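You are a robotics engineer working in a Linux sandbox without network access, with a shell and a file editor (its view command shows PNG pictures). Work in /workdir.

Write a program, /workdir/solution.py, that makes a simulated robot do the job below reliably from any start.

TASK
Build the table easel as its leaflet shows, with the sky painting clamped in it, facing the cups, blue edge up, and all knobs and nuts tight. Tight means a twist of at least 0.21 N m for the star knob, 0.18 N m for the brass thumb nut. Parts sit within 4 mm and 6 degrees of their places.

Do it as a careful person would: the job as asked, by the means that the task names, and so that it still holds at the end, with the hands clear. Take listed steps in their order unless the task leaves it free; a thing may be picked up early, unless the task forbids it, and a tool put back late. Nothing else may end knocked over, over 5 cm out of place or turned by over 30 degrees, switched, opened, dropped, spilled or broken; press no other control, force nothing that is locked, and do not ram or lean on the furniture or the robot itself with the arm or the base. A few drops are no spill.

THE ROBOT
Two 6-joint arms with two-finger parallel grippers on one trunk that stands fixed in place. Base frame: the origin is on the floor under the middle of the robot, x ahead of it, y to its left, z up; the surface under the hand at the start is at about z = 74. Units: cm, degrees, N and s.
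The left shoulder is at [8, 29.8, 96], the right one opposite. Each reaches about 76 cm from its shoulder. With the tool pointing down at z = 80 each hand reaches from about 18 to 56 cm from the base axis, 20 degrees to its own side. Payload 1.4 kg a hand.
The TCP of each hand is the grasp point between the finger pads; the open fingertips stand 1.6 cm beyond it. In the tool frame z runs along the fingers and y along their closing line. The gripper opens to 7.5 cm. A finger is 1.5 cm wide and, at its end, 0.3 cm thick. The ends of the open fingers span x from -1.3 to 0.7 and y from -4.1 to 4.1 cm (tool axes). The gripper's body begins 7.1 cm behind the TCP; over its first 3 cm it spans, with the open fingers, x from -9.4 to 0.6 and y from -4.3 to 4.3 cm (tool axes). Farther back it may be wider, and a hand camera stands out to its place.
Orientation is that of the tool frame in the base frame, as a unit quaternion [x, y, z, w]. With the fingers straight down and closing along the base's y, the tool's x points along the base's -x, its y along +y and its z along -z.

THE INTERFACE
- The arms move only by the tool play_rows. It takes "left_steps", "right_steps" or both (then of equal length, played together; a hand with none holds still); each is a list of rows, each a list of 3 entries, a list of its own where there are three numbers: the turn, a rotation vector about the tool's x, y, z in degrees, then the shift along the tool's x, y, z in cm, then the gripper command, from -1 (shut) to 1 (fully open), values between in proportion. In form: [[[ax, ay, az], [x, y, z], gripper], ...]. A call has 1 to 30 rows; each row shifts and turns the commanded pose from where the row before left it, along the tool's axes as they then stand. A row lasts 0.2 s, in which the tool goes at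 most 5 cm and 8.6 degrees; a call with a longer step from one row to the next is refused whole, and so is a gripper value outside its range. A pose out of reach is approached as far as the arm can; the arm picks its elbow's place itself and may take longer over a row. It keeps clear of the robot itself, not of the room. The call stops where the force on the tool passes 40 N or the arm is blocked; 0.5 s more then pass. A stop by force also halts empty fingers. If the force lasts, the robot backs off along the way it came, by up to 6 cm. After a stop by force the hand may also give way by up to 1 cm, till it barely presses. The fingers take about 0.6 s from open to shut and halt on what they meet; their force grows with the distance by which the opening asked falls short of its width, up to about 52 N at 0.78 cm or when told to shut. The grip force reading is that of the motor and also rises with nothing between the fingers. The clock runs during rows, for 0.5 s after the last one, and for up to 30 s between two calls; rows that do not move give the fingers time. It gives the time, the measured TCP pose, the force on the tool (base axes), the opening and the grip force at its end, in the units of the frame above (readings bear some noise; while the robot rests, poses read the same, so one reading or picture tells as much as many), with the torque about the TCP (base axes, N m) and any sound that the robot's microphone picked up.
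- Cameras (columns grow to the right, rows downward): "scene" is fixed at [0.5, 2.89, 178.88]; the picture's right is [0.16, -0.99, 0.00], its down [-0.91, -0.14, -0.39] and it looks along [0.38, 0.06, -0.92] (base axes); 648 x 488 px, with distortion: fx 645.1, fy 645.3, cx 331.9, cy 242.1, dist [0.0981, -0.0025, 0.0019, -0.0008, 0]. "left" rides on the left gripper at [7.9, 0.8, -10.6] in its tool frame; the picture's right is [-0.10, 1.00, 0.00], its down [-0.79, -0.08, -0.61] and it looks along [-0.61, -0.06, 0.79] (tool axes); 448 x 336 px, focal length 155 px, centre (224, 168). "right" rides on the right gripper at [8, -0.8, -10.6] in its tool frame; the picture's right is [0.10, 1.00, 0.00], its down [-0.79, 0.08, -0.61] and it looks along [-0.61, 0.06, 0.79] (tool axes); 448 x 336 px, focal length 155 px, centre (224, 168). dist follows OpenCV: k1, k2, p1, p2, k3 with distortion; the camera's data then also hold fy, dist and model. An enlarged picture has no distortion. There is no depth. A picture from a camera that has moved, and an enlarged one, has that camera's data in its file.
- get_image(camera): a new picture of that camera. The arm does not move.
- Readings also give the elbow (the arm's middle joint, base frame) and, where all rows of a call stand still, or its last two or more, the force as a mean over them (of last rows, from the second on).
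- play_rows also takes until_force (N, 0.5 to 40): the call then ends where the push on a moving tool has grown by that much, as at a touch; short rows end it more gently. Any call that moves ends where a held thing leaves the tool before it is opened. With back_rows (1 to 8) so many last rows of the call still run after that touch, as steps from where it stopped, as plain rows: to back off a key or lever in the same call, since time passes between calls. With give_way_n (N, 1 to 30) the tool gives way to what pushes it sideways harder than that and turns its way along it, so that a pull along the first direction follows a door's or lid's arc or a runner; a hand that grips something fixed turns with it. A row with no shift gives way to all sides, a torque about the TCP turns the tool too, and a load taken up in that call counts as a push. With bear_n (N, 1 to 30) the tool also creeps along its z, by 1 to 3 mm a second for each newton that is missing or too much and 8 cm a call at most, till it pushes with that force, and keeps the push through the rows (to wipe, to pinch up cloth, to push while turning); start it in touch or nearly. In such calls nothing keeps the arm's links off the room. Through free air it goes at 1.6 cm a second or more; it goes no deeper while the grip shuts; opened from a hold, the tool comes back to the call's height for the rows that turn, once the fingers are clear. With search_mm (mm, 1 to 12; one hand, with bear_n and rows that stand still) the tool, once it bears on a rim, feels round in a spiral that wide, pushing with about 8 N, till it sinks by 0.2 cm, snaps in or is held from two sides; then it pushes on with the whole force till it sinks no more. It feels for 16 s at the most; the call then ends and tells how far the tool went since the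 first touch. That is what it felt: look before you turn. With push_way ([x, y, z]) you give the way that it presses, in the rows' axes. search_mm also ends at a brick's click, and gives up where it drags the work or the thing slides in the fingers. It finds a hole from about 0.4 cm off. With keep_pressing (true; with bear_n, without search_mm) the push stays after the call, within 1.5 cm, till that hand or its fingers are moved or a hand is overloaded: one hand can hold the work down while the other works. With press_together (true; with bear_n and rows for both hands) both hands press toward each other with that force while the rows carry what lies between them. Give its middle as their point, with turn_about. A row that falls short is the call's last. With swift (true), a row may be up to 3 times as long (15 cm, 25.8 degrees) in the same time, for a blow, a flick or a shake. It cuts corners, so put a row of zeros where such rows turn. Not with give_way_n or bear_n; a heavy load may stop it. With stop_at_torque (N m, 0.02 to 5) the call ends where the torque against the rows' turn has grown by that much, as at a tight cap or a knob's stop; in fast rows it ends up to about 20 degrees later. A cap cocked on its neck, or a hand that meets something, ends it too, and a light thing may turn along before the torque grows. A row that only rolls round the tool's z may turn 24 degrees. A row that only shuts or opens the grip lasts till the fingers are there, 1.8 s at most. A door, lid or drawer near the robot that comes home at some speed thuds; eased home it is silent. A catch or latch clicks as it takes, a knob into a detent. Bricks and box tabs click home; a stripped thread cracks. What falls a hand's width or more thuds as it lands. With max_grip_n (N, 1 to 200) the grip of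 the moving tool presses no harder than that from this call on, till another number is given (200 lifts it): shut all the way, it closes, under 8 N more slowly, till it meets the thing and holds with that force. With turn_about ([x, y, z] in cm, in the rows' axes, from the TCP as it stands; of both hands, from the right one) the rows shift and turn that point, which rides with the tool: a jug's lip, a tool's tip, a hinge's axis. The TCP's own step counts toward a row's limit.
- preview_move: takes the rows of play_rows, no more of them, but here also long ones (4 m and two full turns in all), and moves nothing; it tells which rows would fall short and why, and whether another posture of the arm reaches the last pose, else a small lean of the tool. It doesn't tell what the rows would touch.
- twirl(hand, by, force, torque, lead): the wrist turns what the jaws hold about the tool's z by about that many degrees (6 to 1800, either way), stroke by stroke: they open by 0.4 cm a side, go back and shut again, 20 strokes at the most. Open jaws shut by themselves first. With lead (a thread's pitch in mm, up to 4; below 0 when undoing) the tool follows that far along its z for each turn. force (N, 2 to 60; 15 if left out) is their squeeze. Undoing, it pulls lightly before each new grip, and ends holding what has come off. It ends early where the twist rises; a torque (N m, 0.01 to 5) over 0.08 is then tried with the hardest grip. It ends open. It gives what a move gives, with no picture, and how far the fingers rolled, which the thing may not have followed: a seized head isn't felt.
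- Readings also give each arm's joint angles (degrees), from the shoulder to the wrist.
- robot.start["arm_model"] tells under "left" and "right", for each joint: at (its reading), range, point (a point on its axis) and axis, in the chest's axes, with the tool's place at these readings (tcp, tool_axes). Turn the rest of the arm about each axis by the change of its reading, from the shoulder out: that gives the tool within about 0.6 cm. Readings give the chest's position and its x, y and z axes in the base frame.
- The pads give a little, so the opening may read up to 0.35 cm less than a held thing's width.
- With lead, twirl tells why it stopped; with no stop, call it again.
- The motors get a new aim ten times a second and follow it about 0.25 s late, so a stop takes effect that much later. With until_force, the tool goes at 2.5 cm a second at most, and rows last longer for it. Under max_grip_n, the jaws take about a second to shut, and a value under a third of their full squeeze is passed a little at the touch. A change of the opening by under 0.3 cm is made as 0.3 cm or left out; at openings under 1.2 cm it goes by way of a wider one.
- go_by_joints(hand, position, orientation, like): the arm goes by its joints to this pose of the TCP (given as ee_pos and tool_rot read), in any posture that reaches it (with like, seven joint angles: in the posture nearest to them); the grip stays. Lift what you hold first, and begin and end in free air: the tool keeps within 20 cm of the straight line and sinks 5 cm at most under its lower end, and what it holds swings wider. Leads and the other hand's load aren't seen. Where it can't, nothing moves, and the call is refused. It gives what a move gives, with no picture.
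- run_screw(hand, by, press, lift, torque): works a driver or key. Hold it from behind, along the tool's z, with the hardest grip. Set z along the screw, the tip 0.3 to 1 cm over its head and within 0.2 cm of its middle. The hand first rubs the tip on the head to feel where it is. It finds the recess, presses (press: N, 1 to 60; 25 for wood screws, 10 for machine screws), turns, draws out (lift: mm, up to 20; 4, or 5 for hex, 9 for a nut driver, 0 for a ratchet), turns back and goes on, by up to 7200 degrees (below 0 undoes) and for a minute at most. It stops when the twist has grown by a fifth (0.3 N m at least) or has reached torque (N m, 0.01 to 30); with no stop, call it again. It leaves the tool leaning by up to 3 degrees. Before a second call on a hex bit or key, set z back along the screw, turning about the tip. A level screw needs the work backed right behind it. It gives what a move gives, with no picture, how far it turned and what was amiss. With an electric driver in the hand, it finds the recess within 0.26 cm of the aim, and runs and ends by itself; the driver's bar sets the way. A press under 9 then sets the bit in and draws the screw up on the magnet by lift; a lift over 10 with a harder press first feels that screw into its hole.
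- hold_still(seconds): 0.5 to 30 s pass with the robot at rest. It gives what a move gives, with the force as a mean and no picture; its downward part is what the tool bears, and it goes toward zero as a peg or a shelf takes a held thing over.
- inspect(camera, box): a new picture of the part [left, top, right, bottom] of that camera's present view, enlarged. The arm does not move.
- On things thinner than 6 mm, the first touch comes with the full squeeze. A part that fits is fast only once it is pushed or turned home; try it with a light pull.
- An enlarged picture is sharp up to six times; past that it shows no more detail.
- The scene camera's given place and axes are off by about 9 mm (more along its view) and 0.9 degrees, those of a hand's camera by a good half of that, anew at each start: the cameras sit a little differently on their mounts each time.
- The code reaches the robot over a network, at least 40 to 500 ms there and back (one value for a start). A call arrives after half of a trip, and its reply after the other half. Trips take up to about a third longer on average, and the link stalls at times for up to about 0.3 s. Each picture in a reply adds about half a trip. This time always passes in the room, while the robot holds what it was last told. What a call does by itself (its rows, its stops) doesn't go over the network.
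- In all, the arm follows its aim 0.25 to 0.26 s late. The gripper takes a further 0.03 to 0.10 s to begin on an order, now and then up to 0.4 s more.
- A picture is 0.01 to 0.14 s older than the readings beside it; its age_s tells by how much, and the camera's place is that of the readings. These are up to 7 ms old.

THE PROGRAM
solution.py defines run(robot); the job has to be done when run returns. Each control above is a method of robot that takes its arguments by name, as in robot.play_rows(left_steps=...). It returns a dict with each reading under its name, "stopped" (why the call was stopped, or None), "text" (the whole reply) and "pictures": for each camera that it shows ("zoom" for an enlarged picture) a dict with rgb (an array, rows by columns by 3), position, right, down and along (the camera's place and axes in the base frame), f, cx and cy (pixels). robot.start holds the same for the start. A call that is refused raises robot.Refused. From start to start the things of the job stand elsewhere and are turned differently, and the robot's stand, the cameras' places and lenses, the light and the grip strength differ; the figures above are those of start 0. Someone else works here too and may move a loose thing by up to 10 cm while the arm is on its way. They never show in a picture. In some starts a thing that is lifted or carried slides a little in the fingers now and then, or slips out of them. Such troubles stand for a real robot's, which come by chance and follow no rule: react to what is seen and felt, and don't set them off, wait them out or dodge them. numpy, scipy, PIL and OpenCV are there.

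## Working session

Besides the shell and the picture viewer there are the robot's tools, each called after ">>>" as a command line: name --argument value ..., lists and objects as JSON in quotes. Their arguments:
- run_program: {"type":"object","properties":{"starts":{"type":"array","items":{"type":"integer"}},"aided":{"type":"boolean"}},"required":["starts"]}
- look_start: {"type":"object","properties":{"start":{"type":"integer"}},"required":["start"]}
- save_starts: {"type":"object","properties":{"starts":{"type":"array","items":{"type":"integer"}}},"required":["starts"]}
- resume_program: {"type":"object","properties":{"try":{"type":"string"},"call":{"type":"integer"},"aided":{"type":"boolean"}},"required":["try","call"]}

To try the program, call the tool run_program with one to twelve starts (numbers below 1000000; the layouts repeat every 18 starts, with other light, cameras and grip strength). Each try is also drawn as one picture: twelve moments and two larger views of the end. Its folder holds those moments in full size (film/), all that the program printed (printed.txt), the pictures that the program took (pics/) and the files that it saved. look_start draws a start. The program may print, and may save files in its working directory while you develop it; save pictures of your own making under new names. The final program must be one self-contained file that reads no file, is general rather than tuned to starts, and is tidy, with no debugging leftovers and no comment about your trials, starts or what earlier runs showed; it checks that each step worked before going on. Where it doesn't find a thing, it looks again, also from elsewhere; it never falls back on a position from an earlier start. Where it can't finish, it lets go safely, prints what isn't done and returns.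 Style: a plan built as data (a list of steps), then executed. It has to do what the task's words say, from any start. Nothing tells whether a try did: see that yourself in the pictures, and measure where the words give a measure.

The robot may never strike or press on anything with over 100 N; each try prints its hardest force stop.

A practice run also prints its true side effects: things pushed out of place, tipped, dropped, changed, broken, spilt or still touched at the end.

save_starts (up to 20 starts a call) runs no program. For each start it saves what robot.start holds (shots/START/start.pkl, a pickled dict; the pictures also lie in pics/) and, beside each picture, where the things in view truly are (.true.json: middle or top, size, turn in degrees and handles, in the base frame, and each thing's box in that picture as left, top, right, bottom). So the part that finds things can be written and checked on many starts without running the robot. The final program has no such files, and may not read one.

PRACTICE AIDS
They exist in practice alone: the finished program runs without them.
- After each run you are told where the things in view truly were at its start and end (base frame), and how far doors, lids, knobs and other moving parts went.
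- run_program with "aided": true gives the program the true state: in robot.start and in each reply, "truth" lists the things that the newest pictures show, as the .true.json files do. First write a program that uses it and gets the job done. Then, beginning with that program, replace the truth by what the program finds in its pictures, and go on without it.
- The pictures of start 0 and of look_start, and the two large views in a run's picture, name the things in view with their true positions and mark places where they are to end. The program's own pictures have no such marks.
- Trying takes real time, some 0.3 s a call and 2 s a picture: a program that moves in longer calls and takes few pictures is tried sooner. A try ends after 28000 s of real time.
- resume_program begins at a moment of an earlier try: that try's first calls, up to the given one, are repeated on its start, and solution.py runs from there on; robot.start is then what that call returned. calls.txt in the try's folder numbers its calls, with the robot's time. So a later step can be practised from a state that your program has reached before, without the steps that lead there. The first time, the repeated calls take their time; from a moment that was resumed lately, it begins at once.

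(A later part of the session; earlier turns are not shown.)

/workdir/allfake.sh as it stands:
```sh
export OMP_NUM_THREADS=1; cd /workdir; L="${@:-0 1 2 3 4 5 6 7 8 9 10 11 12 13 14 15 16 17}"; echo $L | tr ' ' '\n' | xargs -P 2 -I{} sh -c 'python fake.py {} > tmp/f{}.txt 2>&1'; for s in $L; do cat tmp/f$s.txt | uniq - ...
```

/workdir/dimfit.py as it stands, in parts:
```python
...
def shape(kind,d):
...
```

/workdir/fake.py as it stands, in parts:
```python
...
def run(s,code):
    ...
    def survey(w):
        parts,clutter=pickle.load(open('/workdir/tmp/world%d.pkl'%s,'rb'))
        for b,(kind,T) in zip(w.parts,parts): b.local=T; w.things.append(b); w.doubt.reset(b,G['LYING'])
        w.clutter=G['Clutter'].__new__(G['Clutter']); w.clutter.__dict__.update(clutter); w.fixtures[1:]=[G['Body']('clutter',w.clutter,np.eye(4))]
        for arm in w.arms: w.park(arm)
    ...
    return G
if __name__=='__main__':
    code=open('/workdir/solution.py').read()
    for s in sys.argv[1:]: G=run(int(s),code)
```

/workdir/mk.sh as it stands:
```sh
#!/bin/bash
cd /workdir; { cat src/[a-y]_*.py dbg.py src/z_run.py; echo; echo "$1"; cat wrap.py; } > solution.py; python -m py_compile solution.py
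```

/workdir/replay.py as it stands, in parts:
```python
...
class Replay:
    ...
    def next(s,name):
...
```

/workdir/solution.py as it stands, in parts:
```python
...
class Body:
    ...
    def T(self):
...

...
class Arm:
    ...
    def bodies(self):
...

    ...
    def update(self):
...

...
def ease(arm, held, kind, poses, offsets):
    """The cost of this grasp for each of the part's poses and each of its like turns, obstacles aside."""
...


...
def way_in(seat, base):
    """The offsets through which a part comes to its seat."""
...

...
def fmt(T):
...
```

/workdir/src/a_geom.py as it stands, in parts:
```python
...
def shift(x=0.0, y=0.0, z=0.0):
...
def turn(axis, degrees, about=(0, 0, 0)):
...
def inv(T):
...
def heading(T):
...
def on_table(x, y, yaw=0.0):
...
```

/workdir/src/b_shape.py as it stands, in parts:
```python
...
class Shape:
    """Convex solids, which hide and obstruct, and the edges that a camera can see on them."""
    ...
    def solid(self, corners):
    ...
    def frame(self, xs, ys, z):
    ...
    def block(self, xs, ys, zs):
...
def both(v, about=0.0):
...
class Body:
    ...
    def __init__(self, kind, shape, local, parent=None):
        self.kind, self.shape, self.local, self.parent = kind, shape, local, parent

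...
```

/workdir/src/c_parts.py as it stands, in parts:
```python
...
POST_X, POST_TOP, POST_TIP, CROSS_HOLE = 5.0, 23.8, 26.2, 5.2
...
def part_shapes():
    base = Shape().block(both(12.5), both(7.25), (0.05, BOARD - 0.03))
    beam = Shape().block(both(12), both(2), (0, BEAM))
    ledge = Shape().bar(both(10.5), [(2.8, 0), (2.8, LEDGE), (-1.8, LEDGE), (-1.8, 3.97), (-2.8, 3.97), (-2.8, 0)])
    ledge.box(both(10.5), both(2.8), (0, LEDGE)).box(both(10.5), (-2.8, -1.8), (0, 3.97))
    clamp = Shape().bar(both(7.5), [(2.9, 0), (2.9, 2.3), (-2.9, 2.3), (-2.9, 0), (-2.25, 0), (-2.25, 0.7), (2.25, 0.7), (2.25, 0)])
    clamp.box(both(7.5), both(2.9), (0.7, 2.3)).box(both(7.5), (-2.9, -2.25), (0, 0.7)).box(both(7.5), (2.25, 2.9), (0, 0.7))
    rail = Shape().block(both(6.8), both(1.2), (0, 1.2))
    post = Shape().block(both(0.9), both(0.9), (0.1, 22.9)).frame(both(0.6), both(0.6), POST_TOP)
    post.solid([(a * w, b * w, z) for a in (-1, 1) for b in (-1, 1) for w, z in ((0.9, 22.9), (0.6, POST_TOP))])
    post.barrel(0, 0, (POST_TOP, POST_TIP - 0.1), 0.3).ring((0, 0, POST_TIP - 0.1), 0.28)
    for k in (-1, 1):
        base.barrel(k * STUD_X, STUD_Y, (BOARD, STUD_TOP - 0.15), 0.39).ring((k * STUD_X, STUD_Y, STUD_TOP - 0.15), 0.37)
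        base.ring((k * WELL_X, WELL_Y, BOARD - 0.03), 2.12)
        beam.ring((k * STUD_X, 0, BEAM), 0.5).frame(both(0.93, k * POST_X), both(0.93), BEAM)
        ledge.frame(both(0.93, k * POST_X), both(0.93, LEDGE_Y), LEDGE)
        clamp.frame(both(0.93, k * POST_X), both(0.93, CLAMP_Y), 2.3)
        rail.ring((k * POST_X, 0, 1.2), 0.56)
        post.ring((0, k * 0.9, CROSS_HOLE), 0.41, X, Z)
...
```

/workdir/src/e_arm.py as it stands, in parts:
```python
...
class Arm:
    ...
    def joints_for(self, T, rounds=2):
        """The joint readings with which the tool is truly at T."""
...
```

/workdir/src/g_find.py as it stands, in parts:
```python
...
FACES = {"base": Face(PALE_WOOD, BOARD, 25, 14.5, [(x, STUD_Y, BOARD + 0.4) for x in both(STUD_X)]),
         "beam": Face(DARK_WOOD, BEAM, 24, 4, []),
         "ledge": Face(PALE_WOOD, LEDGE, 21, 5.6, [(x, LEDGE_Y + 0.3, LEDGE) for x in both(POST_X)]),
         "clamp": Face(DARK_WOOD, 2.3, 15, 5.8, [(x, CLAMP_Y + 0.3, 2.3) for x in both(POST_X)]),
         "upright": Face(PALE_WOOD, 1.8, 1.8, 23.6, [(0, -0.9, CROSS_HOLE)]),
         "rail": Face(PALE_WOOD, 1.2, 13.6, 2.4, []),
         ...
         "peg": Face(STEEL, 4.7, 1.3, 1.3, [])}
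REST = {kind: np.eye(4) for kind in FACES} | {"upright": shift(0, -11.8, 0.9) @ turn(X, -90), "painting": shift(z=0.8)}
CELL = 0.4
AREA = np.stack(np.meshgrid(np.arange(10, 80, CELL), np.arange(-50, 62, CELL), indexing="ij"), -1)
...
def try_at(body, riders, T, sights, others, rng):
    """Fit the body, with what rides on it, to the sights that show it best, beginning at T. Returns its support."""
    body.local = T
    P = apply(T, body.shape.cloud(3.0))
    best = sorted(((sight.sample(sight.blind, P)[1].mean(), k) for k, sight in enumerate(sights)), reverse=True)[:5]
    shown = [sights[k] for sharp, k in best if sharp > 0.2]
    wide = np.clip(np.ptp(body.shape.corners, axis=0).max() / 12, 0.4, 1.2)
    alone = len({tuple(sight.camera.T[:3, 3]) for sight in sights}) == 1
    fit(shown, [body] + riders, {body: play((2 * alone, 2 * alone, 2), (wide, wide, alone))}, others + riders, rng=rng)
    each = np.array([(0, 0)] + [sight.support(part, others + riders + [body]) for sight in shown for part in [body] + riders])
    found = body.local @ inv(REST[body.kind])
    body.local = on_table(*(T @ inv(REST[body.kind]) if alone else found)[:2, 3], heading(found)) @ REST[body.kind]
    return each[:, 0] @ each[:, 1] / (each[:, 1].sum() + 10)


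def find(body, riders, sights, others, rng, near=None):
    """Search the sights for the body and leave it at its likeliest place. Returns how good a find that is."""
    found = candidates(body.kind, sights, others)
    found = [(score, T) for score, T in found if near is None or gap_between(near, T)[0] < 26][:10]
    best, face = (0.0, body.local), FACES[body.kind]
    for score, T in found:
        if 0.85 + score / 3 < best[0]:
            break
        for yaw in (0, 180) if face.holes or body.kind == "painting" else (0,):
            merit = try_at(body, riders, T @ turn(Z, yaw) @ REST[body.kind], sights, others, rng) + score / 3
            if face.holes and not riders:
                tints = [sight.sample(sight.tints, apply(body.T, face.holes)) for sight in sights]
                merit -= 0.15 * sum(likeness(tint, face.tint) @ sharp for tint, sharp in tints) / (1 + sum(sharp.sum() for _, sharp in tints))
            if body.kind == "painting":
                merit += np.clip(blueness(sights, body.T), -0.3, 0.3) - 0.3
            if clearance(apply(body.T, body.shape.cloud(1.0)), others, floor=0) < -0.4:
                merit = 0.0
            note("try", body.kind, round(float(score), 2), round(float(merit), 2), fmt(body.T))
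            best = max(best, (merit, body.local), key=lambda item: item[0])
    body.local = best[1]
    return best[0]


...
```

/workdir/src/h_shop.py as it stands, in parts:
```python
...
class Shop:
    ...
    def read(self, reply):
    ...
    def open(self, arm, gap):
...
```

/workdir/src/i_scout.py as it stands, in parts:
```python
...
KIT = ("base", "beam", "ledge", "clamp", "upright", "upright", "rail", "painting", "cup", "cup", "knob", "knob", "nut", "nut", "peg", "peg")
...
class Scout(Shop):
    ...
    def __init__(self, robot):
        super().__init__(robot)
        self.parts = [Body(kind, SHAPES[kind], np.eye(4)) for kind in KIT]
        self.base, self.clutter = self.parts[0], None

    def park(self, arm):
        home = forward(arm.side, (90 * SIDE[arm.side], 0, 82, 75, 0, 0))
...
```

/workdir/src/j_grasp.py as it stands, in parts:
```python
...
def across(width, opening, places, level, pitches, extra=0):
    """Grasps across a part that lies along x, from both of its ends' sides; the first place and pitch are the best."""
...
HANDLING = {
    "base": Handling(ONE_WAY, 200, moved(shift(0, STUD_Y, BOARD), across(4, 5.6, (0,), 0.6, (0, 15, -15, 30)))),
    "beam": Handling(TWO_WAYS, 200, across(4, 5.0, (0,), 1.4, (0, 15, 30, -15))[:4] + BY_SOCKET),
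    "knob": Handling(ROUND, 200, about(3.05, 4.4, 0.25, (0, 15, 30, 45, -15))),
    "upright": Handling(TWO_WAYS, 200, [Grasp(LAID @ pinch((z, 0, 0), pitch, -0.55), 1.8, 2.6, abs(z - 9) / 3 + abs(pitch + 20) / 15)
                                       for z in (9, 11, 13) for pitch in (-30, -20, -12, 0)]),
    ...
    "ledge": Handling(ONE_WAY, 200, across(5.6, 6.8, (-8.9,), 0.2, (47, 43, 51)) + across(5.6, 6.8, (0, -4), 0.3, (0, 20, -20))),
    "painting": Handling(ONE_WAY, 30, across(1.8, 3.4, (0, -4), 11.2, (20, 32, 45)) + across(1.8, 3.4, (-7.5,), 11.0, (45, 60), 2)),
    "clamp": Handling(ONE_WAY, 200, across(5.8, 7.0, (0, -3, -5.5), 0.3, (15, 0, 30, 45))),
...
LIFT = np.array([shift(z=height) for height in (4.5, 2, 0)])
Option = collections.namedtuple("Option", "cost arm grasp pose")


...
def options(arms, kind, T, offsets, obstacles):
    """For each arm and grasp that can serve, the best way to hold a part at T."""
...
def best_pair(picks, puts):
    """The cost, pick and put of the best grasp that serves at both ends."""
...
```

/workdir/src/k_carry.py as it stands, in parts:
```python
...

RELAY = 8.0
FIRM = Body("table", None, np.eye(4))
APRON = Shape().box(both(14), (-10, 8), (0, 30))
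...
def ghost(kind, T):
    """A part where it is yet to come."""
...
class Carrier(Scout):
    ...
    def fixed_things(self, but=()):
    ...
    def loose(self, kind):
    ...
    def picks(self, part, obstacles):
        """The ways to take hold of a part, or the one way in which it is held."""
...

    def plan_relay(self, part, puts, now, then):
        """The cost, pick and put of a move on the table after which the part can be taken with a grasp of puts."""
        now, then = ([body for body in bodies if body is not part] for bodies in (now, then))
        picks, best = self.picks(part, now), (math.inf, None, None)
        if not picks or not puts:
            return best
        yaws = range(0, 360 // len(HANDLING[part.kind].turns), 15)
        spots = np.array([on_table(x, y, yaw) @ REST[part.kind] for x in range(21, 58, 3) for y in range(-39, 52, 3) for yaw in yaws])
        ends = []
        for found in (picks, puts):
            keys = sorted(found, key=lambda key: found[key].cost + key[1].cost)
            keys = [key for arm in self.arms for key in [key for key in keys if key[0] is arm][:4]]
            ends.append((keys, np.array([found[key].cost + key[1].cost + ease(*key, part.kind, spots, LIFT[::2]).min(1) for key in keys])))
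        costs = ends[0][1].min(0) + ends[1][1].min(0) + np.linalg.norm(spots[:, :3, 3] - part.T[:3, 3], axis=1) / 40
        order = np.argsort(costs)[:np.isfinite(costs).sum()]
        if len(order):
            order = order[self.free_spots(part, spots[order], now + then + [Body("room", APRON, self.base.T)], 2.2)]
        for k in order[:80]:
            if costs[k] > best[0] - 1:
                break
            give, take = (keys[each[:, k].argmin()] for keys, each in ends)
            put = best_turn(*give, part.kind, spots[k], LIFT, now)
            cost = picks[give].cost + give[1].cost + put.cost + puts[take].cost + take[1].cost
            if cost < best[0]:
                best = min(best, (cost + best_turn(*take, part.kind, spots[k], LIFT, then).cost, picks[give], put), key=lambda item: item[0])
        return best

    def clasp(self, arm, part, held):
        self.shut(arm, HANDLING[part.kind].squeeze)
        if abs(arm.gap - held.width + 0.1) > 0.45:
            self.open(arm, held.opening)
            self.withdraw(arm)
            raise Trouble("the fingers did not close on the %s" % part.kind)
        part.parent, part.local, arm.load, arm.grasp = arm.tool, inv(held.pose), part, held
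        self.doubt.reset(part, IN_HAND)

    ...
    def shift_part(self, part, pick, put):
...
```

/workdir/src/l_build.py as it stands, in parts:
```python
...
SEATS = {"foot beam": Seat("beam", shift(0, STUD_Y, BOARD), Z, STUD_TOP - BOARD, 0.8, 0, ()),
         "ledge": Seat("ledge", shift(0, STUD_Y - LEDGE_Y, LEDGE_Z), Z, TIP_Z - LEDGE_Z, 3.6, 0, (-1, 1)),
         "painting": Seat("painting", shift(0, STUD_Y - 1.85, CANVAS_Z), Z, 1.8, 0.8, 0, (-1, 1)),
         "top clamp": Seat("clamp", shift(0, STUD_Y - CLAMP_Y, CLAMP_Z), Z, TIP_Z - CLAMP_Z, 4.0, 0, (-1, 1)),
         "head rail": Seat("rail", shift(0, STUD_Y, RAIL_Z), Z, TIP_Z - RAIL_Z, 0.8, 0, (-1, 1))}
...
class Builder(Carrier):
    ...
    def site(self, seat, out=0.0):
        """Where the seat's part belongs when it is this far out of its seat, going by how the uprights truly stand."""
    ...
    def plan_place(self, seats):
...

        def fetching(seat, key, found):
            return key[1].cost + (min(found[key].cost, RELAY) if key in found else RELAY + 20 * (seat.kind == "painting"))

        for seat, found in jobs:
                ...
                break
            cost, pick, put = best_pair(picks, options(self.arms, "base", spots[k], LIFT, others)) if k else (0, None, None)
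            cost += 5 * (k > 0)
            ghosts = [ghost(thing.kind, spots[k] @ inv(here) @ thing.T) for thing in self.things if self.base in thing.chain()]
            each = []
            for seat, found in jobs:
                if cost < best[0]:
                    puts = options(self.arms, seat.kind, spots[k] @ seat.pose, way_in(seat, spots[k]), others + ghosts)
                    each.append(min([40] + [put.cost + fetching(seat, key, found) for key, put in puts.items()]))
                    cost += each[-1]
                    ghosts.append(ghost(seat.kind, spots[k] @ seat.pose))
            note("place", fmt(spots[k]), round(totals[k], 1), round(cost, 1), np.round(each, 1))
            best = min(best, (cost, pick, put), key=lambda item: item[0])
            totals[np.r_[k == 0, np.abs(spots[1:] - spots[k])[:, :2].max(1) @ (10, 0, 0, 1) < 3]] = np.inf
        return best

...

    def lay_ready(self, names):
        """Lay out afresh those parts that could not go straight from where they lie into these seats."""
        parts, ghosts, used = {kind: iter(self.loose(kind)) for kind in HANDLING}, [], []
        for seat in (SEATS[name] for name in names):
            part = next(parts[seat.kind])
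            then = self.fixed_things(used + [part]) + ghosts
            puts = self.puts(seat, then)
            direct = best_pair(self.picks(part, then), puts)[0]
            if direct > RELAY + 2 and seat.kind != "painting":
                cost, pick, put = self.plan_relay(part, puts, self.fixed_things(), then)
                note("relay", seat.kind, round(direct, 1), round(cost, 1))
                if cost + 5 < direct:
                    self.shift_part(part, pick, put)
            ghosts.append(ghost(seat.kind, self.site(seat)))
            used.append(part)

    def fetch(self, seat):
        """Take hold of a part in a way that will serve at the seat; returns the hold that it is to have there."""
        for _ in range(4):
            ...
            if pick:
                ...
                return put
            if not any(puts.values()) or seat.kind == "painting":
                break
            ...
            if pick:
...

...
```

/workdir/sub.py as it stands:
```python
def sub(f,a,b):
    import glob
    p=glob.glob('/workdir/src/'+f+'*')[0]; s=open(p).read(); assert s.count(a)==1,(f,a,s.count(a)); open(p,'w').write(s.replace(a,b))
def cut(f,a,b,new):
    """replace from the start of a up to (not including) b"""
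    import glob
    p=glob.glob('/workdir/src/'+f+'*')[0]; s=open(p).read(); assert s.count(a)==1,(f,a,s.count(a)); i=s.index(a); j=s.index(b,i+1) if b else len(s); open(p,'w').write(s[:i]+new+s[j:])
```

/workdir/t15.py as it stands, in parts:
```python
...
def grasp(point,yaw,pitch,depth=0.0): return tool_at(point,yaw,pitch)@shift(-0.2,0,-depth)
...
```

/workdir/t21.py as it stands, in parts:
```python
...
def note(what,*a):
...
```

View /workdir/tmp/a.png

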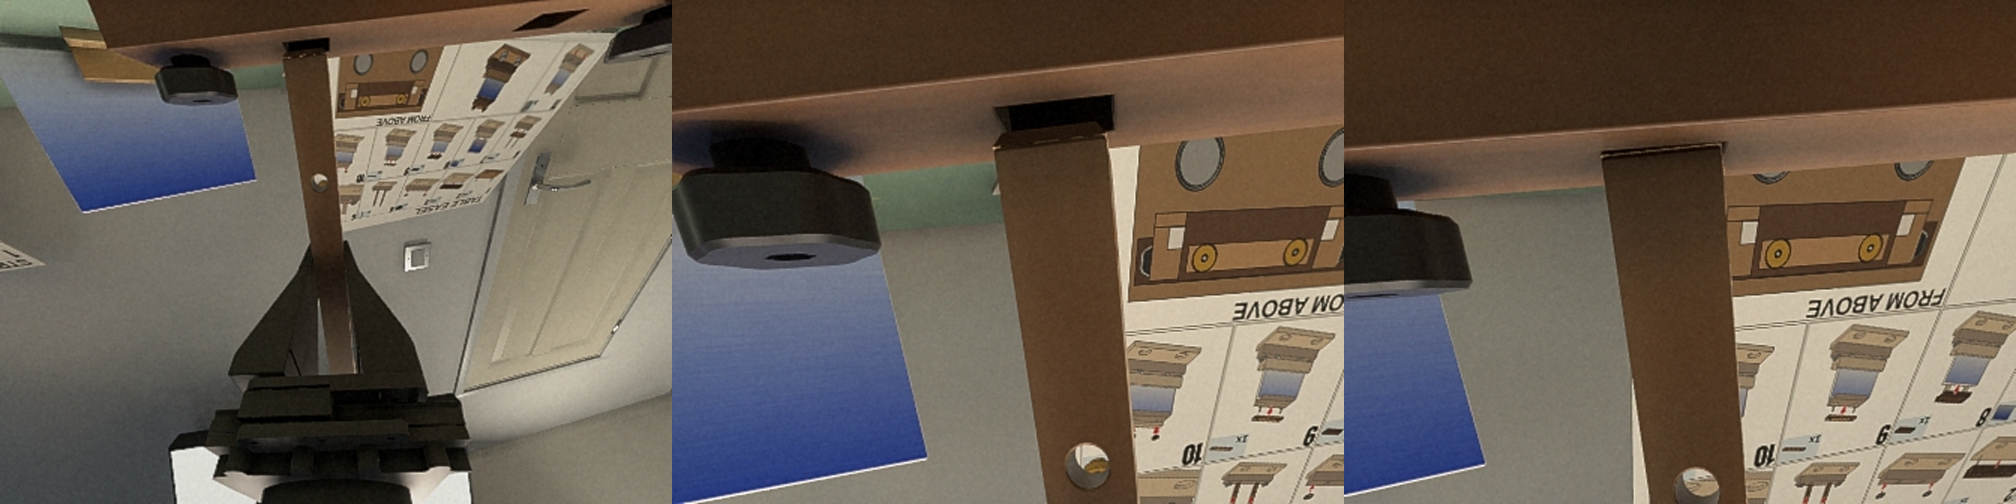

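```bash
cd /workdir; cat > e1.py <<'E'
exec(open('sub.py').read())
sub('c_','post = Shape().block(both(0.9), both(0.9), (0.1, 22.9)).frame(both(0.6), both(0.6), POST_TOP)',
        'post = Shape().block(both(0.9), both(0.9), (0.23, 22.9)).frame(both(0.6), both(0.6), POST_TOP).frame(both(0.76), both(0.76), 0)')
sub('c_','''    post.solid([(a * w, b * w, z) for a in (-1, 1) for b in (-1, 1) for w, z in ((0.9, 22.9), (0.6, POST_TOP))])
''','''    for taper in (((0.9, 0.23), (0.76, 0)), ((0.9, 22.9), (0.6, POST_TOP))):
        post.solid([(a * w, b * w, z) for a in (-1, 1) for b in (-1, 1) for w, z in taper])
''')
# rest poses
sub('b_','self.kind, self.shape, self.local, self.parent = kind, shape, local, parent','self.kind, self.shape, self.local, self.parent, self.perch = kind, shape, local, parent, 0.0')
sub('g_','''REST = {kind: np.eye(4) for kind in FACES} | {"upright": shift(0, -11.8, 0.9) @ turn(X, -90), "painting": shift(z=0.8)}
''','''REST = {kind: np.eye(4) for kind in FACES} | {"upright": shift(0, -11.8, 0.9) @ turn(X, -90)}
HOLDER = 0.8
''')
sub('g_','''    found = body.local @ inv(REST[body.kind])
    body.local = on_table(*(T @ inv(REST[body.kind]) if alone else found)[:2, 3], heading(found)) @ REST[body.kind]
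''','''    rest = shift(z=body.perch) @ REST[body.kind]
    found = body.local @ inv(rest)
    body.local = on_table(*(T @ inv(rest) if alone else found)[:2, 3], heading(found)) @ rest
''')
sub('g_','T @ turn(Z, yaw) @ REST[body.kind], sights','T @ turn(Z, yaw) @ shift(z=body.perch) @ REST[body.kind], sights')
sub('i_','''        self.base, self.clutter = self.parts[0], None
''','''        self.base, self.clutter = self.parts[0], None
        self.parts[KIT.index("painting")].perch = HOLDER
''')
sub('k_','part.parent, part.local, arm.load, arm.grasp = arm.tool, inv(held.pose), part, held','part.parent, part.local, part.perch, arm.load, arm.grasp = arm.tool, inv(held.pose), 0.0, part, held')
E
python e1.py; grep -n "REST\[" src/*.py t24.py surv.py | cut -c1-160; cat t24.py
```

```text
src/g_find.py:121:    rest = shift(z=body.perch) @ REST[body.kind]
src/g_find.py:136:            merit = try_at(body, riders, T @ turn(Z, yaw) @ shift(z=body.perch) @ REST[body.kind], sights, others, rng) + score / 3
src/k_carry.py:57:        spots = np.array([on_table(x, y, yaw) @ REST[part.kind] for x in range(21, 58, 3) for y in range(-39, 52, 3) for yaw in yaws])
src/k_carry.py:191:                top = apply(inv(REST[part.kind]), [(0, 0, part.bounds()[1][2] - TABLE)])
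"""dumps the offline survey (parts, clutter) of each layout for fake.py"""
exec(open('/workdir/surv.py').read())
def fmt(T): return ''
class Off(Scout):
    def __init__(w,s):
        w.L=load(s); super().__init__(R0(w.L[0][2]))
    def tour(w,stations):
        scene=[]
        for n,k,r in w.L[1:]:
            if n=='inspect': scene.append(View(r['pictures']['zoom'],w.scene)); continue
            if scene: yield scene; scene=[]
            if n=='play_rows': w.read(r)
            elif k['camera']!='scene':
                arm=w.arms[k['camera']=='right']; yield [View(r['pictures'][arm.side],arm.camera)]
TOURS=TOURS[:1]
for s in map(int,sys.argv[1:]):
    t=time.time(); w=Off(s)
    try: w.survey()
    except Trouble as e:
        print(s,e); 
        truth=start_truth(s)
        for b in w.parts:
            if b not in w.things:
                b.local=max((o for o in truth if o.kind==b.kind),key=lambda o:min(gap_between(o.T,p.T)[0] for p in w.things if p.kind==b.kind)).T; w.things.append(b); w.doubt.reset(b,LYING)
        sights=w.review([(r,v) for r,v in [(w.reply,v) for v in w.tour(0)]]) if 0 else [x for v in w.tour(0) for x in w.keep(v)]
        w.clutter=Clutter(sights,w.things)
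    pickle.dump(([(b.kind,b.T) for b in w.parts],w.clutter.__dict__),open('/workdir/tmp/world%d.pkl'%(s%18),'wb')); print(s,'%.0fs'%(time.time()-t),flush=True)
```

```bash
cd /workdir; cat > e2.py <<'E'
exec(open('sub.py').read())
sub('j_','''Option = collections.namedtuple("Option", "cost arm grasp pose")
''','''

class Option(collections.namedtuple("Option", "cost arm grasp pose")):
    """A part at a pose, held by an arm with a grasp."""

    def room(self, obstacles):
        qs = [self.arm.joints_for(lift @ self.pose @ self.grasp.pose, 1) for lift in LIFT[::2]]
        return self.arm.room(qs, self.grasp.opening, obstacles, floor=0)
''')
sub('k_','''    def plan_relay(self, part, puts, now, then):
        """The cost, pick and put of a move on the table after which the part can be taken with a grasp of puts."""
''','''    def plan_relay(self, part, puts, now, then, spared=()):
        """The cost, pick and put of a move on the table after which the part can be taken with a grasp of puts.

        It is to be out of the way of the spared options."""
''')
sub('k_','''        for k in order[:80]:
            if costs[k] > best[0] - 1:
                break
''','''        order = (k for k in order[:600] if all(option.room([ghost(part.kind, spots[k])]) > 1.5 for option in spared))
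        for k in itertools.islice(order, 80):
            if costs[k] > best[0] - 1:
                break
''')
cut('l_','    def lay_ready(','    def fetch(','''    def lay_ready(self, names):
        """Lay out afresh those parts that could not go straight from where they lie into these seats."""
        parts, ghosts, used, spared = {kind: iter(self.loose(kind)) for kind in HANDLING}, [], [], []
        for seat in (SEATS[name] for name in names):
            part = next(parts[seat.kind])
            then = self.fixed_things(used + [part]) + ghosts
            puts = self.puts(seat, then)
            direct = best_pair(self.picks(part, then), puts)[0]
            if direct > RELAY[seat.kind] + 2:
                cost, pick, put = self.plan_relay(part, puts, self.fixed_things(), then, spared)
                note("relay", seat.kind, round(direct, 1), round(cost, 1))
                if cost + RELAY[seat.kind] - 3 < direct:
                    self.shift_part(part, pick, put)
            spared += [option for option in best_pair(self.picks(part, then), puts)[1:] if option and option.room([]) > 1.5]
            ghosts.append(ghost(seat.kind, self.site(seat)))
            used.append(part)

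''')
sub('k_','RELAY = 8.0\n','RELAY = {kind: 8.0 for kind in HANDLING} | {"painting": 16.0}\n')
sub('l_','''        def fetching(seat, key, found):
            return key[1].cost + (min(found[key].cost, RELAY) if key in found else RELAY + 20 * (seat.kind == "painting"))
''','''        def fetching(seat, key, found, ghosts=()):
            free = key in found and (not ghosts or found[key].room(ghosts) > 0.5)
            return key[1].cost + min(found[key].cost if free else math.inf, RELAY[seat.kind])
''')
sub('l_','put.cost + fetching(seat, key, found) for key','put.cost + fetching(seat, key, found, ghosts) for key')
sub('l_','''            if not any(puts.values()) or seat.kind == "painting":''','''            if not any(puts.values()):''')
sub('j_','''across(1.8, 3.4, (-7.5,), 11.0, (45, 60), 2))''','''across(1.8, 3.4, (-7.5,), 11.0, (45, 60, 75), 2))''')
E
python e2.py; sed -i 's/b.local=T; w.things.append(b)/b.local=T; w.things.append(b)/' fake.py; ./mk.sh; K='TROUBLE|Error|File|LIMIT|shift|touch' N=14 ./allfake.sh | cut -c1-150
```

```text
Not done: ('mount', 'left cup') no hand can bring the cup to its seat
== 0 23s sim 1260 pics 247 calls 467
 379 #148 shift base left 0 [36. 14. 74.] [  0.   0. -80.]
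 409 #159 shift ledge left 14 [36. 48. 74.] [  0.   0. -30.]
 444 #171 shift cup right 4 [ 24. -21.  74.] [ 0.  0. 30.]
1260 #467 TROUBLE mount no hand can bring the cup to its seat
Not done: ('mount', 'left peg') there is no free way for the left arm
== 1 22s sim 628 pics 127 calls 220
 392 #148 shift base left 6 [38. 10. 74.] [  0.   0. -90.]
 429 #160 shift peg left 7 [54. 18. 74.] [  0.   0. -30.]
 628 #220 TROUBLE mount there is no free way for the left arm
done
== 2 19s sim 1252 pics 263 calls 463
 354 #142 shift base left 0 [38. 22. 74.] [  0.   0. -50.]
Not done: ('mount', 'right knob') no finger can get at the knob
== 3 2s sim 202 pics 36 calls 78
 202 #78 TROUBLE mount no finger can get at the knob
done
== 4 30s sim 1419 pics 278 calls 513
  10 #2 shift beam right 6 [ 24. -12.  74.] [  0.   0. -75.]
 422 #161 shift painting right 2 [ 57. -21.  74.] [  0.   0. -30.]
 495 #186 touch upright left [33.97 23.5  77.35] [  0. 180.   0.] [[-0.0, -0.0, -0.4], [2.7, 1.3, -0.4]]
 670 #235 shift ledge left 6 [24. 24. 74.] [ -0.  -0. -90.]
1364 #497 TROUBLE mount there is no free way for the right arm
done
== 5 21s sim 1351 pics 282 calls 523
 365 #144 shift base left 1 [46.  6. 74.] [  0.   0. -50.]
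 406 #157 shift ledge left 6 [48. 42. 74.] [0. 0. 0.]
 433 #168 shift painting left 13 [ 57. -18.  74.] [  0.   0. -45.]
done
== 6 34s sim 1378 pics 286 calls 506
 354 #142 shift base left 0 [36. 10. 74.] [  0.   0. -60.]
 383 #153 shift peg left 1 [21.  9. 74.] [ 0.  0. 30.]
 419 #165 shift ledge left 12 [54. 39. 74.] [  0.   0. -60.]
 768 #266 touch clamp right [58.49 -4.53 77.76] [-140.4   81.   -14.3] [[-0.0, -0.0, -0.4], [-2.7, -1.3, -0.4]]
 793 #274 shift clamp right 19 [24. 33. 74.] [  0.   0. -75.]
done
== 7 25s sim 1421 pics 296 calls 522
 357 #143 shift base left 0 [36. 20. 74.] [  0.   0. -50.]
 387 #154 shift peg left 5 [27. -6. 74.] [  0.   0. -60.]
 421 #166 shift ledge left 6 [42. 51. 74.] [  0.   0. -30.]
 454 #178 shift painting left 2 [ 48. -15.  74.] [  0.   0. -45.]
 489 #190 shift cup right 3 [ 48. -30.  74.] [0. 0. 0.]
 885 #307 touch rail right [18.85 -3.18 76.65] [  44.3 -165.2  -12.7] [[-0.0, -0.0, -0.4], [4.0, 0.0, -0.4]]
done
== 8 28s sim 1258 pics 275 calls 475
 358 #143 shift base left 0 [42. 16. 74.] [  0.   0. -60.]
 386 #154 shift nut left 2 [51.  0. 74.] [0. 0. 0.]
done
== 9 24s sim 1384 pics 286 calls 512
 374 #147 shift base left 0 [44. 12. 74.] [  0.   0. -80.]
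 404 #158 shift ledge left 6 [42. 51. 74.] [0. 0. 0.]
 432 #169 shift clamp right 1 [ 48. -15.  74.] [  0.   0. -45.]
 466 #181 shift nut left 0 [36. -9. 74.] [  0.   0. -45.]
done
== 10 26s sim 1323 pics 270 calls 487
 363 #145 shift base right 0 [36.  4. 74.] [  0.   0. -50.]
 406 #159 shift ledge left 6 [51. 42. 74.] [0. 0. 0.]
Not done: ('mount', 'left cup') no hand can bring the cup to its seat
== 11 36s sim 1364 pics 264 calls 500
 350 #143 shift base left 0 [34.  8. 74.] [  0.   0. -60.]
 378 #154 shift peg left 0 [21.  3. 74.] [ 0.  0. 15.]
 412 #166 shift painting left 5 [51. 45. 74.] [  0.   0. -15.]
 597 #222 shift peg left 5 [ 24. -18.  74.] [  0.   0. -75.]
 714 #253 shift ledge left 12 [36. 42. 74.] [  0.   0. -45.]
 898 #309 touch rail right [ 18.89 -11.61  76.65] [  44.3 -165.2  -12.7] [[-0.0, -0.0, -0.4], [3.6, 1.7, -0.4]]
1364 #500 TROUBLE mount no hand can bring the cup to its seat
done
== 12 33s sim 1434 pics 309 calls 529
  10 #2 shift beam left 4 [30. 51. 74.] [0. 0. 0.]
 382 #153 shift base left 0 [40. 14. 74.] [  0.   0. -60.]
 411 #164 shift peg left 6 [ 33. -12.  74.] [  0.   0. -60.]
 443 #175 shift ledge left 6 [45. 48. 74.] [0. 0. 0.]
 472 #186 shift nut left 0 [33. -3. 74.] [  0.   0. -45.]
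 509 #198 shift nut left 2 [54. 39. 74.] [ 0.  0. 60.]
 849 #298 shift clamp right 0 [ 45. -12.  74.] [  0.   0. -45.]
done
== 13 30s sim 1374 pics 275 calls 503
 366 #146 shift base left 1 [36.  0. 74.] [  0.   0. -60.]
 403 #158 shift ledge left 6 [48. 42. 74.] [0. 0. 0.]
 734 #257 shift clamp right 14 [27. 24. 74.] [ -0.  -0. -90.]
done
== 14 37s sim 1375 pics 279 calls 509
 362 #144 shift base left 0 [38.  4. 74.] [  0.   0. -60.]
 403 #158 shift painting left 13 [ 51. -27.  74.] [  0.   0. -60.]
 638 #226 shift ledge left 14 [39. 30. 74.] [  0.   0. -60.]
 817 #283 touch rail right [ 21.48 -20.47  76.75] [  90.  -155.9   -0. ] [[-0.0, -0.0, -0.4], [3.0, 0.0, -0.4]]
done
== 15 21s sim 1357 pics 277 calls 506
 387 #149 shift base left 1 [42.  6. 74.] [  -0.   -0. -100.]
 424 #162 shift painting left 13 [ 33. -24.  74.] [  -0.   -0. -120.]
 658 #229 shift ledge left 6 [30. 27. 74.] [  -0.   -0. -105.]
Not done: ('mount', 'ledge') no hand can bring the ledge to its seat
== 16 31s sim 993 pics 219 calls 375
 358 #144 shift peg left 6 [33. -6. 74.] [  0.   0. -60.]
 390 #155 shift peg left 7 [ 21. -27.  74.] [  -0.   -0. -120.]
 426 #167 shift clamp right 16 [ 39. -12.  74.] [  -0.   -0. -105.]
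 468 #181 shift nut left 2 [57. -3. 74.] [  0.   0. -60.]
 718 #253 touch ledge left [39.81 46.64 79.52] [  46.6 -173.9   -0. ] [[-0.0, -0.0, -0.4], [3.0, 0.0, -0.4]]
 747 #261 touch ledge left [42.81 46.64 79.52] [  46.6 -173.9   -0. ] [[-0.0, -0.0, -0.4], [-2.7, -1.2, -0.4]]
 759 #267 touch ledge left [40.14 45.24 79.52] [  23.5 -178.5   -0. ] [[-0.0, -0.0, -0.4], [3.0, 0.0, -0.4]]
 773 #273 touch ledge left [43.14 45.24 79.52] [  23.5 -178.5   -0. ] [[-0.0, -0.0, -0.4], [-2.8, -1.1, -0.4]]
 786 #279 TROUBLE mount no hand can bring the ledge to its seat
 786 #279 touch ledge left [40.3  44.26 79.52] [  46.6 -173.9   -0. ] [[-0.0, -0.0, -0.4], [3.0, 0.0, -0.4]]
 799 #285 touch ledge left [43.3  44.26 79.52] [  46.6 -173.9   -0. ] [[-0.0, -0.0, -0.4], [-2.8, -1.1, -0.4]]
 812 #291 touch ledge left [40.39 43.34 79.52] [  68.9 -166.3   -0. ] [[-0.0, -0.0, -0.4], [3.0, 0.0, -0.4]]
Not done: ('mount', 'head rail') no hand can bring the rail to its seat
== 17 16s sim 882 pics 187 calls 303
 199 #78 touch knob right [56.07 -8.65 77.02] [-98.1 127.9 -10.9] [[-0.0, -0.0, -0.4], [-2.8, -1.1, -0.4]]
 373 #150 shift peg right 7 [ 51. -21.  74.] [ 0.  0. 15.]
 405 #161 shift painting left 13 [ 24. -30.  74.] [ -0.  -0. -90.]
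 447 #174 shift clamp right 12 [27.  9. 74.] [  -0.   -0. -105.]
 492 #188 shift nut left 1 [ 48. -12.  74.] [  0.   0. -15.]
 882 #303 TROUBLE mount no hand can bring the rail to its seat
```

```bash
cd /workdir; cat > top.py <<'E'
"""top.py layout[:upto] ... : top views of the fake world when the run has ended"""
import sys,os,cv2,numpy as np
import fake
def top(G,extra=()):
    w=G['W']; S=6; im=np.full((85*S,135*S,3),235,np.uint8)
    def px(P): return np.c_[(65-P[:,1])*S,(85-P[:,0])*S].astype(np.int32)
    h=w.clutter.filled.sum(2)
    for (i,j) in np.argwhere(w.clutter.table>0):
        p=px(w.clutter.GRID[i,j][None])[0]; c=(215,235,215) if h[i,j]==0 else (int(255-h[i,j]*6),int(170-h[i,j]*6),int(170-h[i,j]*6))
        cv2.rectangle(im,tuple(int(x) for x in p-S//2),tuple(int(x) for x in p+S//2),c,-1)
    for b in w.fixtures[:1]+w.things+[b for a in w.arms for b in a.bodies()]+list(extra):
        for *_,c in b.shape.solids:
            cv2.polylines(im,[cv2.convexHull(px(G['apply'](b.T,c)))],True,(150,150,150) if b.kind in('robot','lens') else (0,0,160) if b.parent is None else (0,110,0),1,cv2.LINE_AA)
        if b.kind not in('robot','lens') and b.parent is None: cv2.putText(im,b.kind,tuple(int(x) for x in px(b.T[None,:3,3])[0]),0,.4,(0,0,0),1)
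    for y in range(-60,61,20): cv2.putText(im,str(y),((65-y)*S,12),0,.4,(0,0,0),1)
    for x in range(20,81,20): cv2.putText(im,str(x),(0,(85-x)*S),0,.4,(0,0,0),1)
    return im
if __name__=='__main__':
    code=open('/workdir/solution.py').read(); ims=[]
    for a in sys.argv[1:]:
        s,*u=a.split(':'); os.environ['UPTO']=u[0] if u else '99'; G=fake.run(int(s),code); ims.append(top(G)); cv2.putText(ims[-1],a,(20,60),0,1,(0,0,0),2)
    if len(ims)%2: ims.append(ims[0]*0)
    cv2.imwrite('/workdir/tmp/a.png',np.vstack([np.hstack(ims[k:k+2]) for k in range(0,len(ims),2)]))
E
K=XX python top.py 0 1 3 11 16:11 17 2>&1 | grep -v '^$'
```

```text
Not done: ('mount', 'left cup') no hand can bring the cup to its seat
== 0 26s sim 1260 pics 247 calls 467
Not done: ('mount', 'left peg') there is no free way for the left arm
== 1 26s sim 628 pics 127 calls 220
Not done: ('mount', 'right knob') no finger can get at the knob
== 3 2s sim 202 pics 36 calls 78
Not done: ('mount', 'left cup') no hand can bring the cup to its seat
== 11 37s sim 1364 pics 264 calls 500
done
== 16 20s sim 718 pics 159 calls 253
Not done: ('mount', 'head rail') no hand can bring the rail to its seat
== 17 15s sim 882 pics 187 calls 303
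```

View /workdir/tmp/a.png

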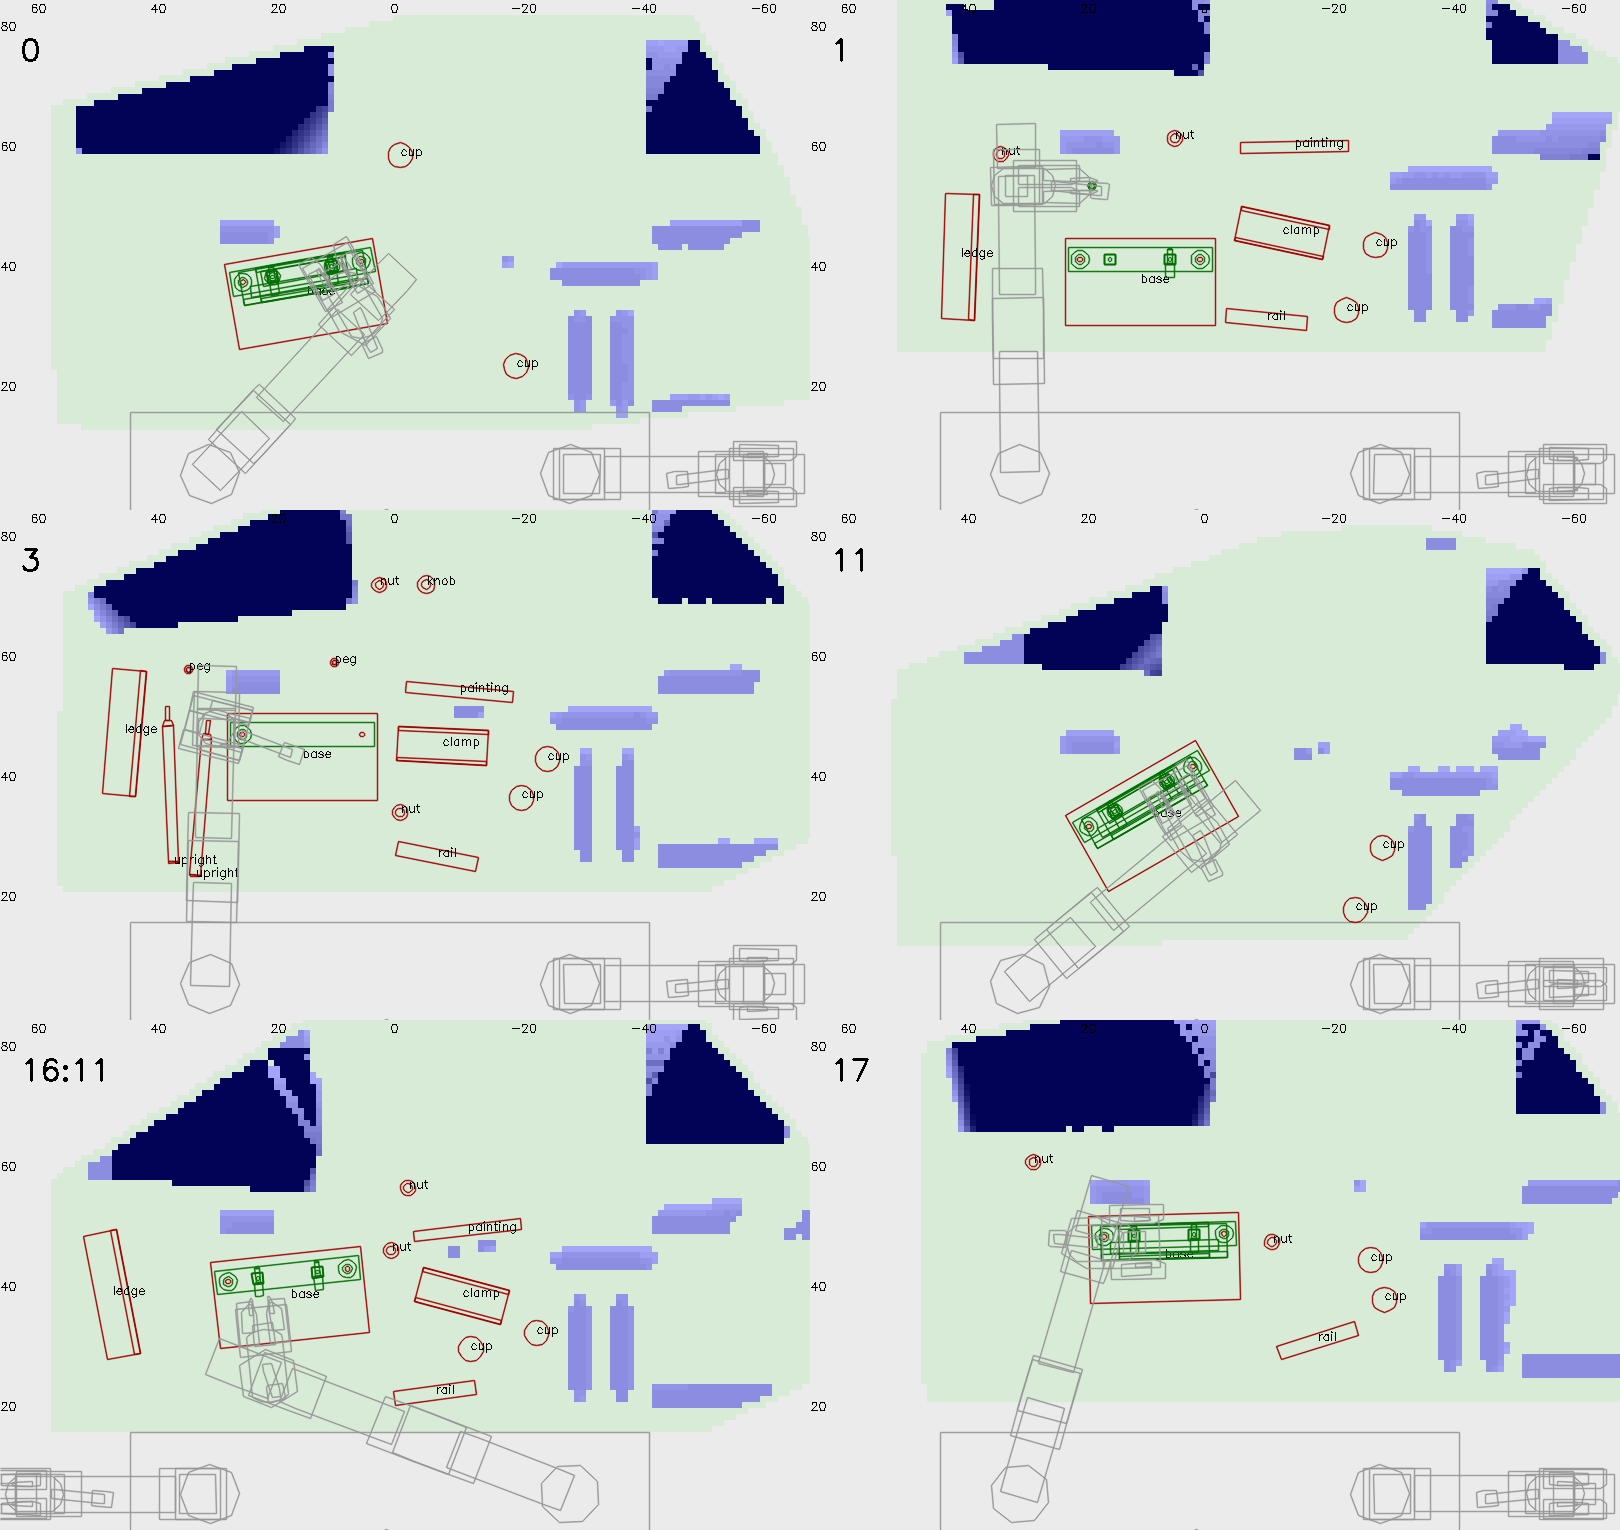

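```bash
cd /workdir; cat > t27.py <<'E'
"""t27.py layout:upto:seat ..."""
import sys,os
import fake
code=open('/workdir/solution.py').read()
for a in sys.argv[1:]:
    s,u,name=a.split(':'); os.environ['UPTO']=u
    G=fake.run(int(s),code); globals().update({k:v for k,v in G.items() if not k.startswith('__')})
    w=W; seat=SEATS[name]; kind=seat.kind; gs=HANDLING[kind].grasps
    print('base',fmt(w.base.T))
    for part in w.loose(kind):
        print(kind,fmt(part.T),'picks',[(k[0].side[0],gs.index(k[1]),float(round(o.cost,1))) for k,o in w.picks(part,w.fixed_things()).items()])
    puts=w.puts(seat,w.fixed_things([part]))
    print('puts ',[(k[0].side[0],gs.index(k[1]),float(round(o.cost,1))) for k,o in puts.items()])
    for arm in w.arms:
        for g in gs:
            e=ease(arm,g,kind,w.site(seat),way_in(seat,w.base.T))
            r=[round(float(arm.room([arm.joints_for(o@w.site(seat)@T@g.pose) for o in way_in(seat,w.base.T)],g.opening,w.fixed_things([part]))),1) for T,c in zip(HANDLING[kind].turns,e) if np.isfinite(c)]
            if r: print(arm.side,gs.index(g),'ease',e[np.isfinite(e)].round(1),'room',r)
E
K='place|TROU' python t27.py '0:19:left cup' '17:14:head rail' '16:11:ledge' | cut -c1-220
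```

```text
done
== 0 21s sim 1260 pics 247 calls 467
 379 #148 place [36. 14. 74.] [  0.   0. -80.] 34.4 106.9 [ 0.9  3.5  1.9  8.7 14.   4.4  4.6  4.   8.5  0.6 40.  10.2]
 379 #148 place [36. 16. 74.] [  0.   0. -70.] 38.7 108.2 [ 1.   8.6  2.  10.  11.5  3.8  3.3  3.3  8.6  0.6 40.  10.1]
 379 #148 place [34. 14. 74.] [  0.   0. -90.] 41.4 108.3 [ 1.1  5.1 11.6 12.   8.7  6.1  3.4  5.4  8.6  0.6 40. ]
 379 #148 place [33.06 14.85 74.  ] [ -0.  -0. -94.] 43.3 110.0 [ 1.9  5.6 40.  40.   8.7  6.1  3.3  4.5]
base [36. 14. 74.] [  0.   0. -80.]
cup [59.12 -1.71 74.  ] [0. 0. 0.] picks [('l', 1, 3.1), ('r', 0, 2.2), ('r', 1, 0.0)]
cup [ 24. -21.  74.] [ 0.  0. 30.] picks [('l', 0, 0.2), ('l', 1, 0.3), ('l', 2, 4.5), ('l', 3, 6.2), ('l', 4, 3.7), ('r', 0, 1.9), ('r', 2, 1.0), ('r', 3, 0.0), ('r', 4, 0.0)]
puts  []
left 0 ease [0.6 0.6 0.8 0.9 0.9 0.9 0.8 0.6 0.7 0.8 2.8 7.4 2.  0.7] room [-1.4, -1.3, -1.4, -1.3, -1.3, -1.5, -1.5, -1.3, -1.4, -1.4, -1.4, -1.5, -1.5, -1.5]
left 1 ease [0.9 1.9 3.6 5.  5.3 1.6 0.9 2.  8.3 6.6 1.3] room [-1.3, -1.3, -1.2, -0.8, -1.6, -1.8, -0.8, -1.2, -1.3, -1.5, -1.5]
left 2 ease [0.4 0.3 0.2 0.1 0.  0.1 0.2 0.3 0.5 0.5 0.8 3.8 2.9 0.6 0.5] room [-1.4, -1.4, -1.4, -1.4, -1.3, -1.3, -1.4, -1.3, -1.4, -1.4, -1.4, -1.4, -1.3, -1.4, -1.4]
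left 3 ease [0.3 0.2 0.1 0.1 0.  0.1 0.1 0.2 0.3 0.3 0.4 1.1 5.6 4.3 0.7 0.4 0.3] room [-1.4, -1.4, -1.4, -1.4, -1.4, -1.4, -1.4, -1.4, -1.4, -1.4, -1.4, -1.4, -1.4, -1.3, -1.3, -1.4, -1.4]
left 4 ease [0.3 0.3 0.2 0.1 0.  0.1 0.2 0.3 0.4 0.4 0.5 0.6 2.6 7.7 1.8 0.6 0.5 0.4] room [-1.6, -1.6, -1.6, -1.6, -1.6, -1.6, -1.5, -1.5, -1.5, -1.5, -1.5, -1.4, -1.3, -1.2, -1.2, -0.3, -1.0, -1.3]
right 0 ease [1.4 0.4 0.3 0.1 0.1 0.2 0.4 1. ] room [-1.3, -1.3, -1.4, -1.4, -1.4, -1.3, -1.5, -1.5]
right 1 ease [0.5 0.3 0.1 0.1 0.3 0.5 0.7 1.4] room [-1.0, -0.8, -1.2, -1.3, -1.3, -1.5, -1.6, -1.6]
right 4 ease [4.9] room [-1.6]
done
== 17 14s sim 882 pics 187 calls 303
 373 #150 place [45.35  5.89 74.  ] [  0.    0.  -88.6] 75.7 118.9 [ 0.9  1.6  8.9  2.2 12.1 19.4 16.4 40.   3.1  9.1  3.1  2.2]
base [45.35  5.89 74.  ] [  0.    0.  -88.6]
rail [ 31.54 -19.65  74.  ] [  0.    0.  107.5] picks [('l', 2, 0.1), ('l', 3, 0.1), ('l', 4, 1.4), ('l', 6, 0.1), ('l', 7, 0.1), ('l', 8, 0.1), ('l', 10, 0.1), ('l', 11, 0.1), ('r', 0, 0.6), ('r', 1, 0.4), ('r', 2, 1.4)
puts  []
left 3 ease [7.7] room [1.5]
left 7 ease [7.8] room [1.4]
done
== 16 20s sim 718 pics 159 calls 253
 358 #144 place [32. 16. 74.] [  0.   0. -50.] 37.6 143.3 [ 3.4  2.6  9.1 40.  12.7  3.6  4.6  1.4  8.5  8.6 40.   3.2]
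 358 #144 place [34. 16. 74.] [  0.   0. -60.] 40.6 115.7 [ 2.8  2.3  9.  11.4  9.5  3.7  9.8  2.   8.5  8.6 40.   2.7]
 358 #144 place [32. 16. 74.] [  0.   0. -70.] 44.9 148.8 [ 2.2  5.1  9.9 40.  12.2  4.  10.6  2.1  8.6  8.6 40. ]
 358 #144 place [36. 16. 74.] [  0.   0. -80.] 48.6 123.6 [ 1.6  8.8  9.5 10.1  9.4  5.2 12.8  3.5  8.6  8.6 40. ]
 358 #144 place [38.73 16.64 74.  ] [  0.    0.  -83.9] 50.2 89.8 [ 1.6  8.8  9.   9.6 10.   6.7 15.1  5.5  8.5  8.5  4.   2.4]
 358 #144 place [34. 16. 74.] [  0.   0. -90.] 57.0 120.9 [ 2.5  6.  11.5 11.7  8.7  8.2  3.4  6.2  8.5  8.5 40. ]
 358 #144 place [34. 12. 74.] [  -0.   -0. -130.] 86.4 91.8 [ 4.3  2.4 40.   9.3  8.2  8.7  2.5  2.5  8.2]
base [38.73 16.64 74.  ] [  0.    0.  -83.9]
ledge [39.22 46.3  74.  ] [ 0.  0. 11.] picks [('l', 6, 0.1), ('l', 7, 0.1), ('l', 8, 3.8), ('l', 9, 0.1), ('l', 10, 0.2), ('l', 11, 1.3)]
puts  [('r', 3, 6.8), ('r', 5, 1.7)]
left 14 ease [6.3] room [-1.1]
left 17 ease [5.5] room [-0.9]
right 3 ease [5.5] room [0.4]
right 5 ease [1.7] room [1.1]
```

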